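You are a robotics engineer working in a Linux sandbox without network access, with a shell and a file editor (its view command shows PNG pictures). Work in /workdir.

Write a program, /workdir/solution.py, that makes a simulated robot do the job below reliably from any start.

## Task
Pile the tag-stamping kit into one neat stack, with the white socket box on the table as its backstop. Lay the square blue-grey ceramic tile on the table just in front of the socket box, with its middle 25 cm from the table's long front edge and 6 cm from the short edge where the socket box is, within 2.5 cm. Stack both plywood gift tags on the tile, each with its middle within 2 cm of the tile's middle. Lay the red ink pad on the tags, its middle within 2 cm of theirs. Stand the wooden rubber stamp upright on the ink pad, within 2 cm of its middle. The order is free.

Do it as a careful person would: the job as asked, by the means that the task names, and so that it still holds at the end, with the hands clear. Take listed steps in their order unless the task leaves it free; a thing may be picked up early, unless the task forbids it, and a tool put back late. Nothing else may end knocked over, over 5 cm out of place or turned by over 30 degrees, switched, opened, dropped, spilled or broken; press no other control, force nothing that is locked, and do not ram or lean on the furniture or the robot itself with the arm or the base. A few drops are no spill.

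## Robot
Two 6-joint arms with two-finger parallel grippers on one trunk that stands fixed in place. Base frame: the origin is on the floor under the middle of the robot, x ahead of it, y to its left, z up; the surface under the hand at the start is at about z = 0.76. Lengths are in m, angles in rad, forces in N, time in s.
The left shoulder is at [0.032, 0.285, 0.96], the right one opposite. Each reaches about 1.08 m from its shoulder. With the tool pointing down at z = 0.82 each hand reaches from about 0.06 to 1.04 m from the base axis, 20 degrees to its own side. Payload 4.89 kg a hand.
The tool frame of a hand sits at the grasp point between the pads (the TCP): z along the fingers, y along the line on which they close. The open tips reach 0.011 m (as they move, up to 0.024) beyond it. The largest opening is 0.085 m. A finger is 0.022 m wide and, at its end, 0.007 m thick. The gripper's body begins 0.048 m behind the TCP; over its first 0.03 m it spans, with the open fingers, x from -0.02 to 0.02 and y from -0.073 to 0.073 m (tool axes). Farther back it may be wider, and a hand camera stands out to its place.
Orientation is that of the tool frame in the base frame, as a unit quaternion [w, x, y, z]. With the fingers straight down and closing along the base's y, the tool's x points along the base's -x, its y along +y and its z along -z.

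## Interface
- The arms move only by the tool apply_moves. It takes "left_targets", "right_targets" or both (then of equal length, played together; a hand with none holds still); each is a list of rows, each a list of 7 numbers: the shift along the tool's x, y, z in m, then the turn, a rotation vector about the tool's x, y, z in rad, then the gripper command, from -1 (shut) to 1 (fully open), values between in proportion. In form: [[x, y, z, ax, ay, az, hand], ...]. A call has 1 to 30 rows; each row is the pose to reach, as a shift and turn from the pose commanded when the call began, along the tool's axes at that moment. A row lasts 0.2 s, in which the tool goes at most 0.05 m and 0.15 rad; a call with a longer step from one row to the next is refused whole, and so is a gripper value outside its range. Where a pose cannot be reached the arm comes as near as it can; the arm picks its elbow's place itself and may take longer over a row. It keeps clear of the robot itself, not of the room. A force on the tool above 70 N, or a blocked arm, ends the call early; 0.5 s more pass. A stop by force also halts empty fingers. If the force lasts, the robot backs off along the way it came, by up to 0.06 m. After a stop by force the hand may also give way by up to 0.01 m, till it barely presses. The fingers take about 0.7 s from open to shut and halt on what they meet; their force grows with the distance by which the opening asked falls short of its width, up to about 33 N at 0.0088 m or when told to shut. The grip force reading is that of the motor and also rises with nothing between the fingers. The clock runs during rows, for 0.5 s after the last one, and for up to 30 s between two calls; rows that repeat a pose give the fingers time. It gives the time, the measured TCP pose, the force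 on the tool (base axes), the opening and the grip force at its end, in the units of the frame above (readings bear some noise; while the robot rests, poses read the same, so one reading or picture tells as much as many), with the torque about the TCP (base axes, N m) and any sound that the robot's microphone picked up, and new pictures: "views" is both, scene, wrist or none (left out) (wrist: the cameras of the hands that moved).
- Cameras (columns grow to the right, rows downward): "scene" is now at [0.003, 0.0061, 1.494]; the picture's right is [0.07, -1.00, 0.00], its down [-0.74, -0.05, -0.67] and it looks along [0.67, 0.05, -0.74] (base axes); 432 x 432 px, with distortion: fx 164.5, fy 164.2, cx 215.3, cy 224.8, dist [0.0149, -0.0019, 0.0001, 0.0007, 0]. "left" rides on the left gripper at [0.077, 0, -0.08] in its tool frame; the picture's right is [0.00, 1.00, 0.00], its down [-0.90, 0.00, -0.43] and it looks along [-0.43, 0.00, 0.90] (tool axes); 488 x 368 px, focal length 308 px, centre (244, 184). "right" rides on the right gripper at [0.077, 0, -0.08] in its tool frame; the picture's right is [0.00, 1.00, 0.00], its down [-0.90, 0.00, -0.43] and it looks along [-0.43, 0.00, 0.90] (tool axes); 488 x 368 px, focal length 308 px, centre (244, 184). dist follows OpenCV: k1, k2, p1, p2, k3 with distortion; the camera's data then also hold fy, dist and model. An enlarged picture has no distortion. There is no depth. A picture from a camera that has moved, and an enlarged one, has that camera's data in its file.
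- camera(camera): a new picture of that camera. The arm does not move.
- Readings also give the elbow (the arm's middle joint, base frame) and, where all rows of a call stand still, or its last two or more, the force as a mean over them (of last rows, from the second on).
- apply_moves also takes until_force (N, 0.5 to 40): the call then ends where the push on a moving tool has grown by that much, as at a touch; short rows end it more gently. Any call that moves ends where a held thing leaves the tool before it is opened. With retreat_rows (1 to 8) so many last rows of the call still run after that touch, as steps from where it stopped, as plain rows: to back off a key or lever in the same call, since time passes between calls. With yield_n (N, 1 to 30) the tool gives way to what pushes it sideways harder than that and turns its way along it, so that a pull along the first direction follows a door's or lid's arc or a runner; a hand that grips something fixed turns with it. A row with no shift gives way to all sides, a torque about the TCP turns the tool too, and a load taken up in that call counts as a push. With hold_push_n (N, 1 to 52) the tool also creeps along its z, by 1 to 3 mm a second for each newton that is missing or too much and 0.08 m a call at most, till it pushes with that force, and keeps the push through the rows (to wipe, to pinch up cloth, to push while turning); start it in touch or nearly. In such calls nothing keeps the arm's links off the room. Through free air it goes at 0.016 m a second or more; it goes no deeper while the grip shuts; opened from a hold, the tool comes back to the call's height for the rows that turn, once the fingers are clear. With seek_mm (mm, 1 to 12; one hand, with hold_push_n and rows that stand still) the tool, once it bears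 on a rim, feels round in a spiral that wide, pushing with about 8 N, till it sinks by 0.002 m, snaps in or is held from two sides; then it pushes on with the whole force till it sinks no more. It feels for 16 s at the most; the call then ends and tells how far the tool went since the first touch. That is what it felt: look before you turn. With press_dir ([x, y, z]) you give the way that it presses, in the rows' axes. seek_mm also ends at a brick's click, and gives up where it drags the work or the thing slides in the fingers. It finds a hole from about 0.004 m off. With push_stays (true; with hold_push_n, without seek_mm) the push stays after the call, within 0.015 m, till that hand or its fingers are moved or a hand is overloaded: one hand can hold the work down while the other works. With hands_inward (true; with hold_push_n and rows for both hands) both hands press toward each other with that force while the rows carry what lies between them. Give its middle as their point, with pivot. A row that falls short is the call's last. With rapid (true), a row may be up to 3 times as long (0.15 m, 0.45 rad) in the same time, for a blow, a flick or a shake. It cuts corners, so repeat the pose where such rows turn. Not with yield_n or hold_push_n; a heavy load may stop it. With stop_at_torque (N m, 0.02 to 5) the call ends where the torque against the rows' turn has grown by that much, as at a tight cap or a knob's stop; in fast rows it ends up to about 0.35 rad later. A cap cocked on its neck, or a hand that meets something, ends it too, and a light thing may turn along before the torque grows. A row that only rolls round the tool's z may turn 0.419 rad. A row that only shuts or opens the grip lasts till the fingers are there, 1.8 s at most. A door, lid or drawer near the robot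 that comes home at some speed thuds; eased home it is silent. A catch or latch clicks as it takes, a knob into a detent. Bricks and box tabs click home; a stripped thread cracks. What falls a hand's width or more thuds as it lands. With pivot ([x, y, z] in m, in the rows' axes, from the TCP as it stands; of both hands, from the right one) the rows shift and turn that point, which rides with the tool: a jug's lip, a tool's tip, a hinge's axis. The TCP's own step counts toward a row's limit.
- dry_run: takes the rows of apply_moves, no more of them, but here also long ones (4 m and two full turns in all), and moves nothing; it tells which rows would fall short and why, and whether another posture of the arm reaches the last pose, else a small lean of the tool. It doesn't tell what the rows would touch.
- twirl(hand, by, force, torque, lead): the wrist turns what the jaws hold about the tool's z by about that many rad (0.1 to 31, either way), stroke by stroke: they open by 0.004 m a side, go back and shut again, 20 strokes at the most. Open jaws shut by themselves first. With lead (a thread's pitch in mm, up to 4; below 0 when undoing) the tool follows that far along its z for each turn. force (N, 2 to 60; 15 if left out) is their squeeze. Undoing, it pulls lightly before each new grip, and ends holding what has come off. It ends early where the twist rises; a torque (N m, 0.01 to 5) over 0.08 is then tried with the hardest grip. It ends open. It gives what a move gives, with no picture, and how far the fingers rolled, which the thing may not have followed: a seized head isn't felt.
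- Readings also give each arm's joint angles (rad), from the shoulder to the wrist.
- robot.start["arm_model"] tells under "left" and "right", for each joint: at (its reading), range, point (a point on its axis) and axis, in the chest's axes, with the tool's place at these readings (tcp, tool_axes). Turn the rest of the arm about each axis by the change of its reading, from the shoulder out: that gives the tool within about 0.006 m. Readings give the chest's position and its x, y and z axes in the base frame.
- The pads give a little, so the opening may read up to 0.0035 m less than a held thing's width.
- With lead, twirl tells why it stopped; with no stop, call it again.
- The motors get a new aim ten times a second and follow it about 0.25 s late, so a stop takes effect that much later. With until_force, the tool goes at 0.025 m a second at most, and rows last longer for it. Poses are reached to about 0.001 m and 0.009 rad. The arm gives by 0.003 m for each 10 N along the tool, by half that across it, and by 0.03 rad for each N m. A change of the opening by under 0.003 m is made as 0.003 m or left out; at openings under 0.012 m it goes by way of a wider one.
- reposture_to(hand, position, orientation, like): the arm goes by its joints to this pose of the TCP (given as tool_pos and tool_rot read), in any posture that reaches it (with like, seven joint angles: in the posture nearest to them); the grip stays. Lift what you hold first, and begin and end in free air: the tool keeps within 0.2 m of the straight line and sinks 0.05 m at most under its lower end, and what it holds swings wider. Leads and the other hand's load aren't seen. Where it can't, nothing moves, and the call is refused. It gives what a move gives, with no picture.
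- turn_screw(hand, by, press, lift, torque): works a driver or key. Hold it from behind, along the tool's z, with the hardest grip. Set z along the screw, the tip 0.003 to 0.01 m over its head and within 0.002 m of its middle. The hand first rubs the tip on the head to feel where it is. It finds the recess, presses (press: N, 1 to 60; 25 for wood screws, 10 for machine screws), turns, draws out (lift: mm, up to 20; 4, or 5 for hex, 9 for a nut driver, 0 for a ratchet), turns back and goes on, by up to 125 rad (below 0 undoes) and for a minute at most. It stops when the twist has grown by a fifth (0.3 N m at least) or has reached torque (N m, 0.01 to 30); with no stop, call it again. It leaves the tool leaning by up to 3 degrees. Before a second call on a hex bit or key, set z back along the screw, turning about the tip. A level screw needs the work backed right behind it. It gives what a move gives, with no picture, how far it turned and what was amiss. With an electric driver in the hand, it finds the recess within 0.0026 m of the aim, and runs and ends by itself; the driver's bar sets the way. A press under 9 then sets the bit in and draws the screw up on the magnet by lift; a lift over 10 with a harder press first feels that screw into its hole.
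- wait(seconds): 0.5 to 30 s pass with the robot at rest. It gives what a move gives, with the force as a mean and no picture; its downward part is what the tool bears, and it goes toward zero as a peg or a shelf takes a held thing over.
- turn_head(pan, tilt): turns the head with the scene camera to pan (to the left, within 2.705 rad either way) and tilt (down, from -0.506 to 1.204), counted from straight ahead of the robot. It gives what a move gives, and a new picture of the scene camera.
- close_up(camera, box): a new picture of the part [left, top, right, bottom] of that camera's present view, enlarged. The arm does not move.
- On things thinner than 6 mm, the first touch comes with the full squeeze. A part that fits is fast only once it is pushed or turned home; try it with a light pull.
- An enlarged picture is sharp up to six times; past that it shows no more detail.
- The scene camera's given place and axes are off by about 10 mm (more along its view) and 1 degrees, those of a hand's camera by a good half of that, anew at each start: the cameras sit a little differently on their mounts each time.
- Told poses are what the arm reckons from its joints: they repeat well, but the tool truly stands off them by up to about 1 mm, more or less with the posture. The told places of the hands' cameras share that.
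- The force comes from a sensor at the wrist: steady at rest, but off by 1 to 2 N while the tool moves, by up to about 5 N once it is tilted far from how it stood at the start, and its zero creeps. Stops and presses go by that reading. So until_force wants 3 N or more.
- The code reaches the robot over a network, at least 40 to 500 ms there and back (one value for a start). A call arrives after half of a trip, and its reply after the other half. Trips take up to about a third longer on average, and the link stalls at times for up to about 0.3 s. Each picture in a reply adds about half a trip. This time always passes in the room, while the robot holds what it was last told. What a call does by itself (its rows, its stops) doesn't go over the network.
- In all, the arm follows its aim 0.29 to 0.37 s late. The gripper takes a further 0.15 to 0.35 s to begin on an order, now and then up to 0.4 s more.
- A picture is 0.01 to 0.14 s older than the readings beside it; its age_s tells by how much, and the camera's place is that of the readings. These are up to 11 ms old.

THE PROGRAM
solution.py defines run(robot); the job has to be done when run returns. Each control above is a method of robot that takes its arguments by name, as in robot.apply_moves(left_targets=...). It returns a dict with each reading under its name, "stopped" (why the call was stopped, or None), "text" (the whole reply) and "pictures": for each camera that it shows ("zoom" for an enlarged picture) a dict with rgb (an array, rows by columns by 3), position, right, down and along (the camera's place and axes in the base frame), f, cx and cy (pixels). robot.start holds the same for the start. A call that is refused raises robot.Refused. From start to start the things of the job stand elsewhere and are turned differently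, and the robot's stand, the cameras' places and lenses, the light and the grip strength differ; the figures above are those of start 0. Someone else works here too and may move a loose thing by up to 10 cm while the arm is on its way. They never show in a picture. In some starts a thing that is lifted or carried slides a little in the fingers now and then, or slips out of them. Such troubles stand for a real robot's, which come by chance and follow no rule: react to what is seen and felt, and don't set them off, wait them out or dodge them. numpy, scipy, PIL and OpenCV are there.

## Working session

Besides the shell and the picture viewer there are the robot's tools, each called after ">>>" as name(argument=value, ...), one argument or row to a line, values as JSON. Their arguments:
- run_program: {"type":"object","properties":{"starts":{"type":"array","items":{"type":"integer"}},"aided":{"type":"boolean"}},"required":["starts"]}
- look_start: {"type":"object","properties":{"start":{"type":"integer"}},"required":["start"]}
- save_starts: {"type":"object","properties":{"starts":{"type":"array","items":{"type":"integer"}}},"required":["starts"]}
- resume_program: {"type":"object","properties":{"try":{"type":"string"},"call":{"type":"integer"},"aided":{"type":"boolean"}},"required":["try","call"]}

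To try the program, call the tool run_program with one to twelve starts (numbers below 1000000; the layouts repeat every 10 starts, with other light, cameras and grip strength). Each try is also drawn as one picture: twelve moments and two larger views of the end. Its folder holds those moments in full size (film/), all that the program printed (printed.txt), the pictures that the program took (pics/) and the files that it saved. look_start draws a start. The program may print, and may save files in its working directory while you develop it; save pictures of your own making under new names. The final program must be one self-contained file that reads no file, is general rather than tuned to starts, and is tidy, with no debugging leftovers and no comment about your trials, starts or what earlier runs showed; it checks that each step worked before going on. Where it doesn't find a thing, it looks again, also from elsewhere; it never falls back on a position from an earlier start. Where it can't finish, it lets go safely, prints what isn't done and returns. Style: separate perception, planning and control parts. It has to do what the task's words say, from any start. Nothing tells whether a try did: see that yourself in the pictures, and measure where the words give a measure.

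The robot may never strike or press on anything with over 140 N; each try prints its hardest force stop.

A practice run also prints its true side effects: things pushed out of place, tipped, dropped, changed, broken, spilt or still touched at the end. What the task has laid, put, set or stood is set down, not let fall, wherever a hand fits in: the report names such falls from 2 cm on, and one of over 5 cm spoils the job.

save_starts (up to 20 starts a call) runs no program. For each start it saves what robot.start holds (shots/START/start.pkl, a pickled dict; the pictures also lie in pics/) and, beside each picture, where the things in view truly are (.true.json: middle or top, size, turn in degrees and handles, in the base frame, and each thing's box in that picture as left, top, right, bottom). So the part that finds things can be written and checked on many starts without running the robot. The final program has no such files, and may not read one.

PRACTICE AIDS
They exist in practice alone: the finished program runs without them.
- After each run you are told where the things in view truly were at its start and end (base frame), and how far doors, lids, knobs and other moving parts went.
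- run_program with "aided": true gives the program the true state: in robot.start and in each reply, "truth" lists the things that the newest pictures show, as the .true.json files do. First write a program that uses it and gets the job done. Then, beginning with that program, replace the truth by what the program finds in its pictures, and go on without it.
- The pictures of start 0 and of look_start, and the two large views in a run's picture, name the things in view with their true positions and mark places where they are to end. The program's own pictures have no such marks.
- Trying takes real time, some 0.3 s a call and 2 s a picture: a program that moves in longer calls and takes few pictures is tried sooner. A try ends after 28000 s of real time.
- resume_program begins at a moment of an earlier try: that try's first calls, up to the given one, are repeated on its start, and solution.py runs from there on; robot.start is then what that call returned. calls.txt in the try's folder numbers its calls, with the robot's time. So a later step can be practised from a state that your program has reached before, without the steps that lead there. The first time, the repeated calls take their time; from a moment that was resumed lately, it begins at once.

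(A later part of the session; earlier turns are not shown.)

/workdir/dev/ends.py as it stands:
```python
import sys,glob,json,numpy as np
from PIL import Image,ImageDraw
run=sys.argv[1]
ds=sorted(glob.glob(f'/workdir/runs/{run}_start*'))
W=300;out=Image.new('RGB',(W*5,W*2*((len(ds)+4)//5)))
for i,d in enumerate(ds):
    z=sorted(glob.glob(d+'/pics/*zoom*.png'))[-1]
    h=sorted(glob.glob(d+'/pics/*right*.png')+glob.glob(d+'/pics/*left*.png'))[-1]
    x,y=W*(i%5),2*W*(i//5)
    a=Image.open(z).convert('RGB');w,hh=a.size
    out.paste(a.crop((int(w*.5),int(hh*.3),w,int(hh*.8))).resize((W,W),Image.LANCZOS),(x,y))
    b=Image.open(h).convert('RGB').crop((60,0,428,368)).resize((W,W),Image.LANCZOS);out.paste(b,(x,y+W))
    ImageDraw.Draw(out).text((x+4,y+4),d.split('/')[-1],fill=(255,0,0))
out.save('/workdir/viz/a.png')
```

View /workdir/viz/a.png

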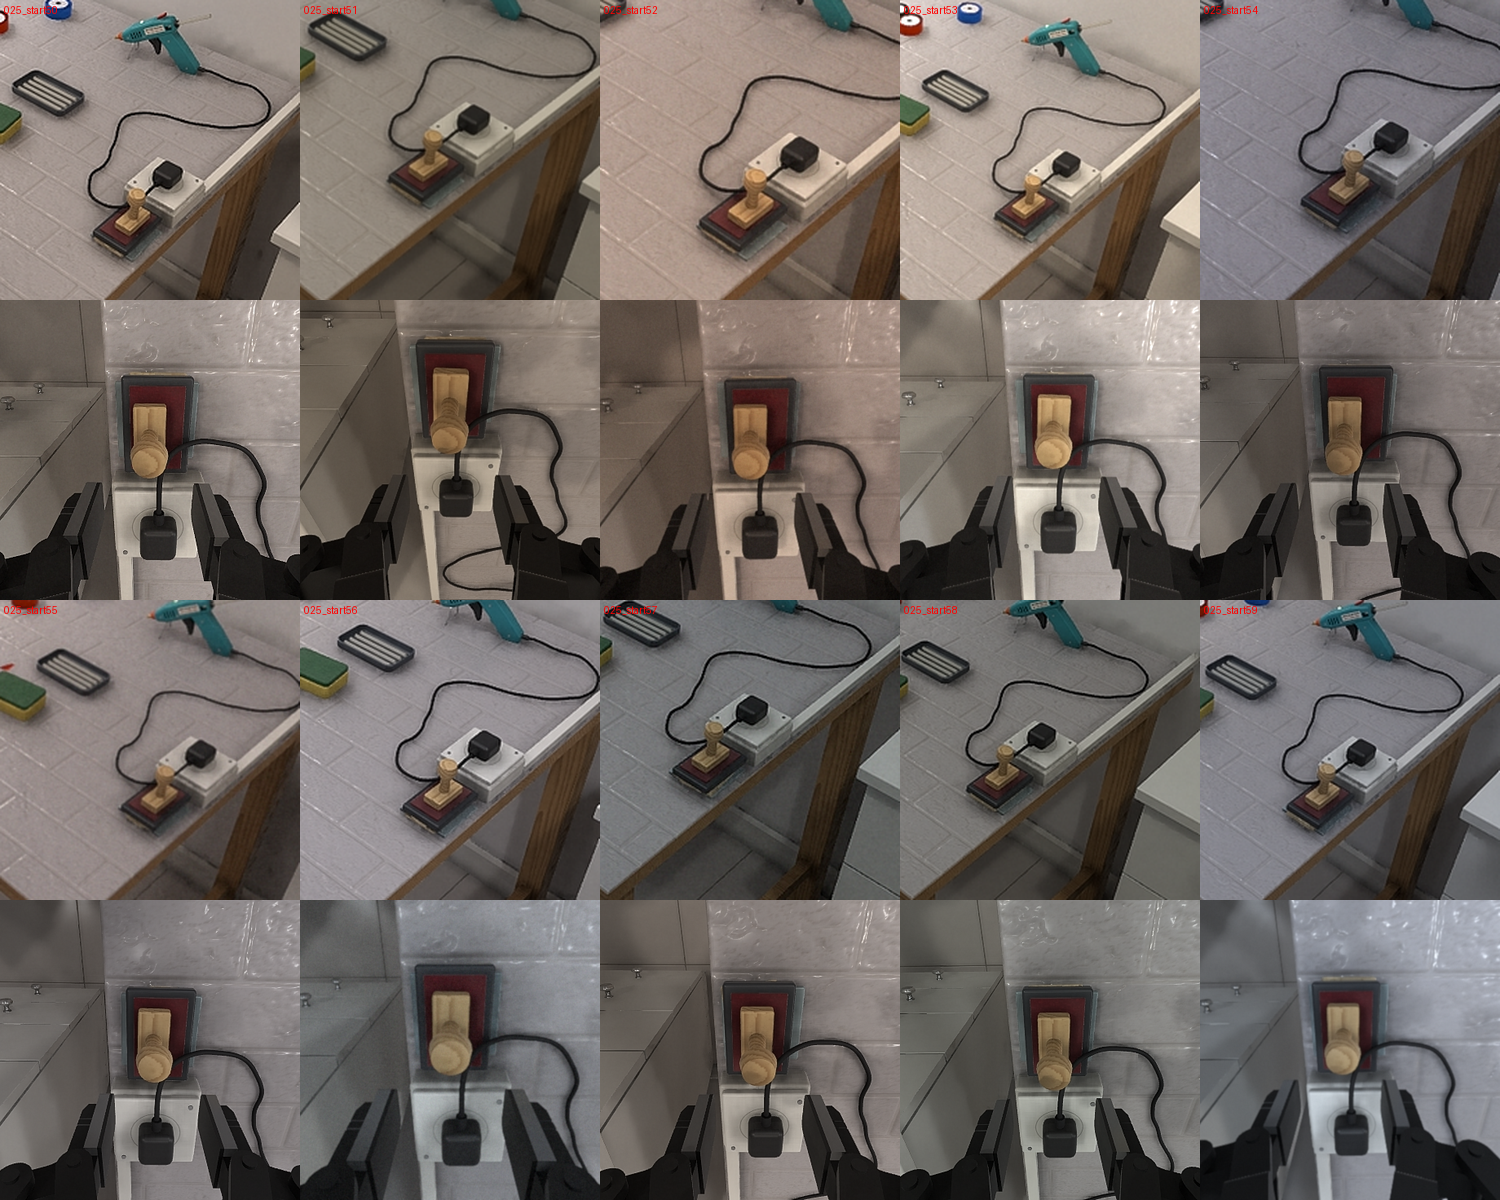

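>>> run_program(
  starts=[1060,2161,3262,4363,5464,6565,7666,8767,9868,10969],
)

```text
start 1060: the program ran to its end; ended at 326 s after 157 calls; force stops 0; side effects: none; picture: runs/026_start1060/film.png
truly, at the start (base frame, m): drip tile middle [0.718, 0.046, 0.763], turned -135.0 degrees; craft table top top [1.248, 0.166, 0.76], turned -135.0 degrees; plywood gift tag middle [0.634, -0.125, 0.761], turned -135.0 degrees; plywood gift tag middle [0.556, -0.071, 0.761], turned -135.0 degrees; ink pad middle [0.994, 0.119, 0.767], turned -135.0 degrees; rubber stamp middle [0.739, -0.052, 0.792], turned -135.0 degrees; glue gun plug middle [0.757, -0.262, 0.803], turned -135.0 degrees
truly, at the end (base frame, m): drip tile middle [0.686, -0.195, 0.763], turned 135.0 degrees; craft table top top [1.248, 0.166, 0.76], turned -135.0 degrees; plywood gift tag middle [0.685, -0.195, 0.77], turned 135.0 degrees; ink pad middle [0.686, -0.194, 0.779], turned 135.0 degrees; rubber stamp middle [0.681, -0.196, 0.819], turned 135.0 degrees; pencil middle [0.378, -0.689, 0.824], turned -132.0 degrees; foam bud tray middle [0.41, -0.82, 0.835], turned -135.0 degrees
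truly, parts that move: glue gun switch turns from -12 (shut) to 12 (open) degrees: 12 at the start, 12 to 12 on the way, 12 at the end
The kit is stacked.

start 2161: the program ran to its end; ended at 363 s after 149 calls; force stops 0; side effects: none; picture: runs/026_start2161/film.png
truly, at the start (base frame, m): drip tile middle [0.815, 0.09, 0.763], turned -135.0 degrees; craft table top top [1.354, 0.202, 0.76], turned -135.0 degrees; plywood gift tag middle [0.836, -0.025, 0.761], turned -135.0 degrees; plywood gift tag middle [0.729, -0.043, 0.761], turned -135.0 degrees; ink pad middle [1.064, 0.189, 0.767], turned -135.0 degrees; rubber stamp middle [0.929, 0.066, 0.792], turned -135.0 degrees; glue gun plug middle [0.863, -0.226, 0.803], turned -135.0 degrees
truly, at the end (base frame, m): drip tile middle [0.793, -0.158, 0.763], turned -135.0 degrees; craft table top top [1.354, 0.202, 0.76], turned -135.0 degrees; plywood gift tag middle [0.794, -0.158, 0.767], turned 135.0 degrees; ink pad middle [0.791, -0.159, 0.779], turned 135.0 degrees; rubber stamp middle [0.786, -0.16, 0.819], turned 133.0 degrees; pencil middle [0.484, -0.654, 0.824], turned -132.0 degrees; foam bud middle [0.499, -0.732, 0.839], turned -135.0 degrees; foam bud middle [0.463, -0.767, 0.839], turned -135.0 degrees; foam bud middle [0.534, -0.767, 0.839], turned -135.0 degrees; foam bud tray middle [0.516, -0.785, 0.835], turned -135.0 degrees; foam bud middle [0.499, -0.803, 0.839], turned -135.0 degrees; foam bud middle [0.569, -0.803, 0.839], turned -135.0 degrees; foam bud middle [0.534, -0.838, 0.839], turned -135.0 degrees
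truly, parts that move: loaded glue stick slides from 0 (shut) to 62 (open) mm: 0 at the start, 0 to 0 on the way, 0 at the end
The kit is stacked.

start 3262: the program ran to its end; ended at 277 s after 128 calls; force stops 0; side effects: none; picture: runs/026_start3262/film.png
truly, at the start (base frame, m): drip tile middle [0.894, 0.187, 0.763], turned -135.0 degrees; craft table top top [1.283, 0.202, 0.76], turned -135.0 degrees; plywood gift tag middle [0.908, 0.067, 0.761], turned -135.0 degrees; plywood gift tag middle [0.62, 0.002, 0.761], turned -135.0 degrees; ink pad middle [0.975, 0.299, 0.767], turned -135.0 degrees; rubber stamp middle [0.807, 0.165, 0.792], turned -135.0 degrees; glue gun plug middle [0.792, -0.226, 0.803], turned -135.0 degrees
truly, at the end (base frame, m): drip tile middle [0.721, -0.157, 0.763], turned -136.0 degrees; craft table top top [1.283, 0.202, 0.76], turned -135.0 degrees; plywood gift tag middle [0.722, -0.157, 0.767], turned 135.0 degrees; ink pad middle [0.721, -0.155, 0.779], turned 135.0 degrees; rubber stamp middle [0.715, -0.158, 0.819], turned 133.0 degrees; pencil middle [0.414, -0.654, 0.824], turned -132.0 degrees; foam bud middle [0.428, -0.732, 0.839], turned -135.0 degrees; foam bud middle [0.463, -0.767, 0.839], turned -135.0 degrees; foam bud middle [0.393, -0.767, 0.839], turned -135.0 degrees; foam bud tray middle [0.446, -0.785, 0.835], turned -135.0 degrees; foam bud middle [0.428, -0.802, 0.839], turned -135.0 degrees; foam bud middle [0.499, -0.802, 0.839], turned -135.0 degrees; foam bud middle [0.463, -0.838, 0.839], turned -135.0 degrees
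truly, parts that move: loaded glue stick slides from 0 (shut) to 62 (open) mm: 0 at the start, 0 to 0 on the way, 0 at the end
The kit is stacked.

start 4363: the program ran to its end; ended at 346 s after 144 calls; force stops 0; side effects: none; picture: runs/026_start4363/film.png
truly, at the start (base frame, m): drip tile middle [0.846, 0.099, 0.763], turned 135.0 degrees; craft table top top [1.319, 0.166, 0.76], turned -135.0 degrees; plywood gift tag middle [0.725, -0.128, 0.761], turned -135.0 degrees; plywood gift tag middle [0.661, -0.009, 0.761], turned -135.0 degrees; ink pad middle [0.808, -0.052, 0.767], turned -135.0 degrees; rubber stamp middle [0.911, 0.069, 0.792], turned -135.0 degrees; glue gun plug middle [0.827, -0.262, 0.803], turned -135.0 degrees
truly, at the end (base frame, m): drip tile middle [0.758, -0.194, 0.763], turned 135.0 degrees; craft table top top [1.319, 0.166, 0.76], turned -135.0 degrees; plywood gift tag middle [0.759, -0.195, 0.77], turned -45.0 degrees; plywood gift tag middle [0.76, -0.195, 0.767], turned 135.0 degrees; ink pad middle [0.759, -0.195, 0.779], turned 135.0 degrees; rubber stamp middle [0.752, -0.197, 0.819], turned 135.0 degrees; pencil middle [0.449, -0.689, 0.824], turned -132.0 degrees; foam bud middle [0.463, -0.767, 0.839], turned -135.0 degrees; foam bud middle [0.499, -0.803, 0.839], turned -135.0 degrees; foam bud tray middle [0.481, -0.82, 0.835], turned -135.0 degrees
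truly, parts that move: glue gun switch turns from -12 (shut) to 12 (open) degrees: 12 at the start, 12 to 12 on the way, 12 at the end
The kit is stacked.

start 5464: the program ran to its end; ended at 306 s after 144 calls; force stops 0; side effects: none; picture: runs/026_start5464/film.png
truly, at the start (base frame, m): drip tile middle [0.937, 0.159, 0.763], turned -135.0 degrees; craft table top top [1.319, 0.166, 0.76], turned -135.0 degrees; plywood gift tag middle [0.941, -0.057, 0.761], turned -135.0 degrees; plywood gift tag middle [0.77, -0.05, 0.761], turned -135.0 degrees; ink pad middle [1.027, 0.031, 0.767], turned -135.0 degrees; rubber stamp middle [0.863, 0.192, 0.792], turned -135.0 degrees; glue gun plug middle [0.827, -0.262, 0.803], turned -135.0 degrees
truly, at the end (base frame, m): drip tile middle [0.756, -0.193, 0.763], turned -135.0 degrees; craft table top top [1.319, 0.166, 0.76], turned -135.0 degrees; plywood gift tag middle [0.757, -0.194, 0.77], turned 135.0 degrees; plywood gift tag middle [0.758, -0.194, 0.767], turned 135.0 degrees; ink pad middle [0.756, -0.193, 0.779], turned 135.0 degrees; rubber stamp middle [0.752, -0.192, 0.819], turned 135.0 degrees; pencil middle [0.449, -0.689, 0.824], turned -132.0 degrees; foam bud middle [0.463, -0.767, 0.839], turned -135.0 degrees; foam bud middle [0.499, -0.803, 0.839], turned -135.0 degrees; foam bud tray middle [0.481, -0.82, 0.835], turned -135.0 degrees; foam bud middle [0.534, -0.838, 0.839], turned -135.0 degrees
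truly, parts that move: glue gun switch turns from -12 (shut) to 12 (open) degrees: 12 at the start, 12 to 12 on the way, 12 at the end; glue gun trigger slides from 0 (shut) to 10 (open) mm: -0 at the start, -0 to -0 on the way, -0 at the end
The kit is stacked.

start 6565: the program ran to its end; ended at 281 s after 140 calls; force stops 0; side effects: none; picture: runs/026_start6565/film.png
truly, at the start (base frame, m): drip tile middle [0.743, 0.021, 0.763], turned -135.0 degrees; craft table top top [1.283, 0.131, 0.76], turned -135.0 degrees; plywood gift tag middle [0.689, -0.115, 0.761], turned -135.0 degrees; plywood gift tag middle [0.602, -0.075, 0.761], turned -135.0 degrees; ink pad middle [0.823, 0.106, 0.767], turned -135.0 degrees; rubber stamp middle [0.907, -0.111, 0.792], turned -135.0 degrees; glue gun plug middle [0.792, -0.297, 0.803], turned -135.0 degrees; glue gun cord middle [0.943, -0.349, 0.768]
truly, at the end (base frame, m): drip tile middle [0.722, -0.23, 0.763], turned 135.0 degrees; craft table top top [1.283, 0.131, 0.76], turned -135.0 degrees; plywood gift tag middle [0.722, -0.229, 0.767], turned 135.0 degrees; ink pad middle [0.72, -0.229, 0.779], turned 135.0 degrees; rubber stamp middle [0.716, -0.232, 0.819], turned 135.0 degrees; pencil middle [0.414, -0.725, 0.824], turned -132.0 degrees; foam bud middle [0.428, -0.803, 0.839], turned -135.0 degrees; foam bud middle [0.463, -0.838, 0.839], turned -135.0 degrees; foam bud tray middle [0.445, -0.856, 0.835], turned -135.0 degrees
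truly, parts that move: glue gun switch turns from -12 (shut) to 12 (open) degrees: 12 at the start, 12 to 12 on the way, 12 at the end; glue gun trigger slides from 0 (shut) to 10 (open) mm: -0 at the start, -0 to -0 on the way, -0 at the end
The kit is stacked.

start 7666: the program ran to its end; ended at 354 s after 171 calls; force stops 0; side effects: none; picture: runs/026_start7666/film.png
truly, at the start (base frame, m): drip tile middle [0.822, 0.013, 0.763], turned -135.0 degrees; craft table top top [1.319, 0.166, 0.76], turned -135.0 degrees; plywood gift tag middle [0.733, -0.104, 0.761], turned -135.0 degrees; plywood gift tag middle [0.688, -0.074, 0.761], turned -135.0 degrees; ink pad middle [1.022, 0.126, 0.767], turned -135.0 degrees; rubber stamp middle [0.779, 0.098, 0.792], turned -135.0 degrees; glue gun plug middle [0.827, -0.261, 0.803], turned -135.0 degrees; glue gun cord middle [0.979, -0.313, 0.768]
truly, at the end (base frame, m): drip tile middle [0.756, -0.194, 0.763], turned 135.0 degrees; craft table top top [1.319, 0.166, 0.76], turned -135.0 degrees; plywood gift tag middle [0.758, -0.195, 0.767], turned 135.0 degrees; ink pad middle [0.756, -0.194, 0.779], turned 135.0 degrees; rubber stamp middle [0.751, -0.197, 0.819], turned 135.0 degrees; pencil middle [0.449, -0.689, 0.824], turned -132.0 degrees; foam bud middle [0.463, -0.767, 0.839], turned -135.0 degrees; foam bud middle [0.428, -0.802, 0.839], turned -135.0 degrees; foam bud middle [0.499, -0.802, 0.839], turned -135.0 degrees; foam bud tray middle [0.481, -0.82, 0.835], turned -135.0 degrees; foam bud middle [0.463, -0.838, 0.839], turned -135.0 degrees; foam bud middle [0.534, -0.838, 0.839], turned -135.0 degrees
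truly, parts that move: glue gun switch turns from -12 (shut) to 12 (open) degrees: 12 at the start, 12 to 12 on the way, 12 at the end; loaded glue stick slides from 0 (shut) to 62 (open) mm: 0 at the start, 0 to 0 on the way, 0 at the end
Setback: the jaws stopped at 0.038 m instead of 0.050 m
The kit is stacked.

start 8767: the program ran to its end; ended at 341 s after 156 calls; force stops 0; side effects: none; picture: runs/026_start8767/film.png
truly, at the start (base frame, m): drip tile middle [0.841, 0.064, 0.763], turned -135.0 degrees; craft table top top [1.354, 0.202, 0.76], turned -135.0 degrees; plywood gift tag middle [0.868, -0.04, 0.761], turned -135.0 degrees; plywood gift tag middle [0.679, 0.008, 0.761], turned -135.0 degrees; ink pad middle [1.017, 0.287, 0.767], turned -135.0 degrees; rubber stamp middle [0.783, -0.065, 0.792], turned -135.0 degrees; glue gun plug middle [0.863, -0.226, 0.803], turned -135.0 degrees; glue gun cord middle [1.014, -0.278, 0.768]
truly, at the end (base frame, m): drip tile middle [0.792, -0.159, 0.763], turned -135.0 degrees; craft table top top [1.354, 0.202, 0.76], turned -135.0 degrees; plywood gift tag middle [0.793, -0.16, 0.767], turned 135.0 degrees; ink pad middle [0.792, -0.158, 0.779], turned 135.0 degrees; rubber stamp middle [0.789, -0.162, 0.819], turned 135.0 degrees; pencil middle [0.484, -0.654, 0.824], turned -132.0 degrees; foam bud middle [0.499, -0.732, 0.839], turned -135.0 degrees; foam bud middle [0.463, -0.767, 0.839], turned -135.0 degrees; foam bud middle [0.534, -0.767, 0.839], turned -135.0 degrees; foam bud tray middle [0.516, -0.785, 0.835], turned -135.0 degrees; foam bud middle [0.499, -0.803, 0.839], turned -135.0 degrees; foam bud middle [0.569, -0.803, 0.839], turned -135.0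 degrees; foam bud middle [0.534, -0.838, 0.839], turned -135.0 degrees
truly, parts that move: loaded glue stick slides from 0 (shut) to 62 (open) mm: 0 at the start, 0 to 0 on the way, 0 at the end
Setback: the load slipped out of the fingers
The kit is stacked.

start 9868: the program ran to its end; ended at 367 s after 145 calls; force stops 0; side effects: none; picture: runs/026_start9868/film.png
truly, at the start (base frame, m): drip tile middle [0.824, 0.081, 0.763], turned -135.0 degrees; craft table top top [1.354, 0.202, 0.76], turned -135.0 degrees; plywood gift tag middle [0.89, -0.018, 0.761], turned -135.0 degrees; plywood gift tag middle [0.707, -0.001, 0.761], turned -135.0 degrees; ink pad middle [0.912, 0.181, 0.767], turned -135.0 degrees; rubber stamp middle [0.769, -0.097, 0.792], turned -135.0 degrees; glue gun plug middle [0.863, -0.226, 0.803], turned -135.0 degrees
truly, at the end (base frame, m): drip tile middle [0.793, -0.157, 0.763], turned 135.0 degrees; craft table top top [1.354, 0.202, 0.76], turned -135.0 degrees; plywood gift tag middle [0.794, -0.157, 0.77], turned 135.0 degrees; ink pad middle [0.793, -0.159, 0.779], turned 135.0 degrees; rubber stamp middle [0.787, -0.156, 0.819], turned 135.0 degrees; pencil middle [0.484, -0.654, 0.824], turned -132.0 degrees; foam bud middle [0.499, -0.732, 0.839], turned -135.0 degrees; foam bud middle [0.463, -0.767, 0.839], turned -135.0 degrees; foam bud middle [0.534, -0.767, 0.839], turned -135.0 degrees; foam bud tray middle [0.516, -0.785, 0.835], turned -135.0 degrees; foam bud middle [0.499, -0.802, 0.839], turned -135.0 degrees; foam bud middle [0.569, -0.802, 0.839], turned -135.0 degrees; foam bud middle [0.534, -0.838, 0.839], turned -135.0 degrees
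truly, parts that move: loaded glue stick slides from 0 (shut) to 62 (open) mm: 0 at the start, 0 to 0 on the way, 0 at the end
The kit is stacked.

start 10969: the program ran to its end; ended at 433 s after 195 calls; force stops 0; side effects: none; picture: runs/026_start10969/film.png
truly, at the start (base frame, m): drip tile middle [0.779, 0.055, 0.763], turned -135.0 degrees; craft table top top [1.319, 0.166, 0.76], turned -135.0 degrees; plywood gift tag middle [0.723, -0.134, 0.761], turned -135.0 degrees; plywood gift tag middle [0.67, -0.1, 0.761], turned -135.0 degrees; ink pad middle [1.091, 0.26, 0.767], turned -135.0 degrees; rubber stamp middle [0.752, -0.033, 0.792], turned -135.0 degrees; glue gun plug middle [0.827, -0.262, 0.803], turned -135.0 degrees
truly, at the end (base frame, m): drip tile middle [0.756, -0.194, 0.763], turned 135.0 degrees; craft table top top [1.319, 0.166, 0.76], turned -135.0 degrees; plywood gift tag middle [0.757, -0.195, 0.77], turned 135.0 degrees; plywood gift tag middle [0.756, -0.195, 0.767], turned 135.0 degrees; ink pad middle [0.757, -0.195, 0.779], turned 135.0 degrees; rubber stamp middle [0.751, -0.198, 0.819], turned 135.0 degrees; pencil middle [0.449, -0.689, 0.824], turned -132.0 degrees; foam bud middle [0.463, -0.767, 0.839], turned -135.0 degrees; foam bud middle [0.428, -0.803, 0.839], turned -135.0 degrees; foam bud middle [0.499, -0.803, 0.839], turned -135.0 degrees; foam bud tray middle [0.481, -0.82, 0.835], turned -135.0 degrees; foam bud middle [0.463, -0.838, 0.839], turned -135.0 degrees; foam bud middle [0.534, -0.838, 0.839], turned -135.0 degrees
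truly, parts that move: loaded glue stick slides from 0 (shut) to 62 (open) mm: 0 at the start, 0 to 0 on the way, 0 at the end
Setback: the load slipped out of the fingers
Setback: the load slipped out of the fingers
Setback: the load slipped out of the fingers
The kit is stacked.
```

```bash
cd /workdir; cat > dev/measure.py <<'E'
import numpy as np
corner={0:(0.481,-0.057),1:(0.587,-0.021),7:(0.587,-0.021),8:(0.587,-0.021),2:(0.516,-0.021),3:(0.552,-0.057),4:(0.552,-0.057),6:(0.552,-0.057),9:(0.552,-0.057),5:(0.516,-0.092)}
d=lambda a,b:round(1000*float(np.linalg.norm(np.subtract(a,b))),1)
def show(E):
  for s,(t,g,p,st) in E.items():
    goal=np.add(corner[s%10],(0.2192,-0.1344))
    print(s,'tile',d(t,goal),'tags',[d(x,t) for x in g],'pad',[d(p,x) for x in g],'stamp',d(st,p))
E
python3 - <<'E'
import sys;sys.path.insert(0,'/workdir/dev')
from measure import show
show({1060:((.686,-.195),[(.685,-.195)],(.686,-.194),(.681,-.196)),
2161:((.793,-.158),[(.794,-.158)],(.791,-.159),(.786,-.16)),
3262:((.721,-.157),[(.722,-.157)],(.721,-.155),(.715,-.158)),
4363:((.758,-.194),[(.759,-.195),(.76,-.195)],(.759,-.195),(.752,-.197)),
5464:((.756,-.193),[(.757,-.194),(.758,-.194)],(.756,-.193),(.752,-.192)),
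6565:((.722,-.23),[(.722,-.229)],(.72,-.229),(.716,-.232)),
7666:((.756,-.194),[(.758,-.195)],(.756,-.194),(.751,-.197)),
8767:((.792,-.159),[(.793,-.16)],(.792,-.158),(.789,-.162)),
9868:((.793,-.157),[(.794,-.157)],(.793,-.159),(.787,-.156)),
10969:((.756,-.194),[(.757,-.195),(.756,-.195)],(.757,-.195),(.751,-.198))})
E
python3 dev/ends.py 026; cp viz/a.png viz/ends26.png
python3 - <<'E'
import glob
from PIL import Image,ImageDraw
for run in ('026_start7666','026_start10969'):
    fs=sorted(glob.glob(f'/workdir/runs/{run}/pics/*right.png')+glob.glob(f'/workdir/runs/{run}/pics/*left.png'))[11:]
    W,H=244,184;n=8
    out=Image.new('RGB',(W*n,H*((len(fs)+n-1)//n)))
    for i,f in enumerate(fs):
        out.paste(Image.open(f).convert('RGB').resize((W,H),Image.LANCZOS),(W*(i%n),H*(i//n)))
        ImageDraw.Draw(out).text((W*(i%n)+3,H*(i//n)+3),f.split('/')[-1],fill=(255,0,0))
    out.save(f'/workdir/viz/{run}.png')
E
```

```text
1060 tile 14.6 tags [1.0] pad [1.4] stamp 5.4
2161 tile 13.5 tags [1.0] pad [3.2] stamp 5.1
3262 tile 14.3 tags [1.0] pad [2.2] stamp 6.7
4363 tile 13.5 tags [1.4, 2.2] pad [0.0, 1.0] stamp 7.3
5464 tile 15.3 tags [1.4, 2.2] pad [1.4, 2.2] stamp 4.1
6565 tile 13.7 tags [1.0] pad [2.0] stamp 5.0
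7666 tile 15.4 tags [2.2] pad [2.2] stamp 5.8
8767 tile 14.6 tags [1.4] pad [2.2] stamp 5.0
9868 tile 13.3 tags [1.0] pad [2.2] stamp 6.7
10969 tile 15.4 tags [1.4, 1.0] pad [0.0, 1.0] stamp 6.7
```

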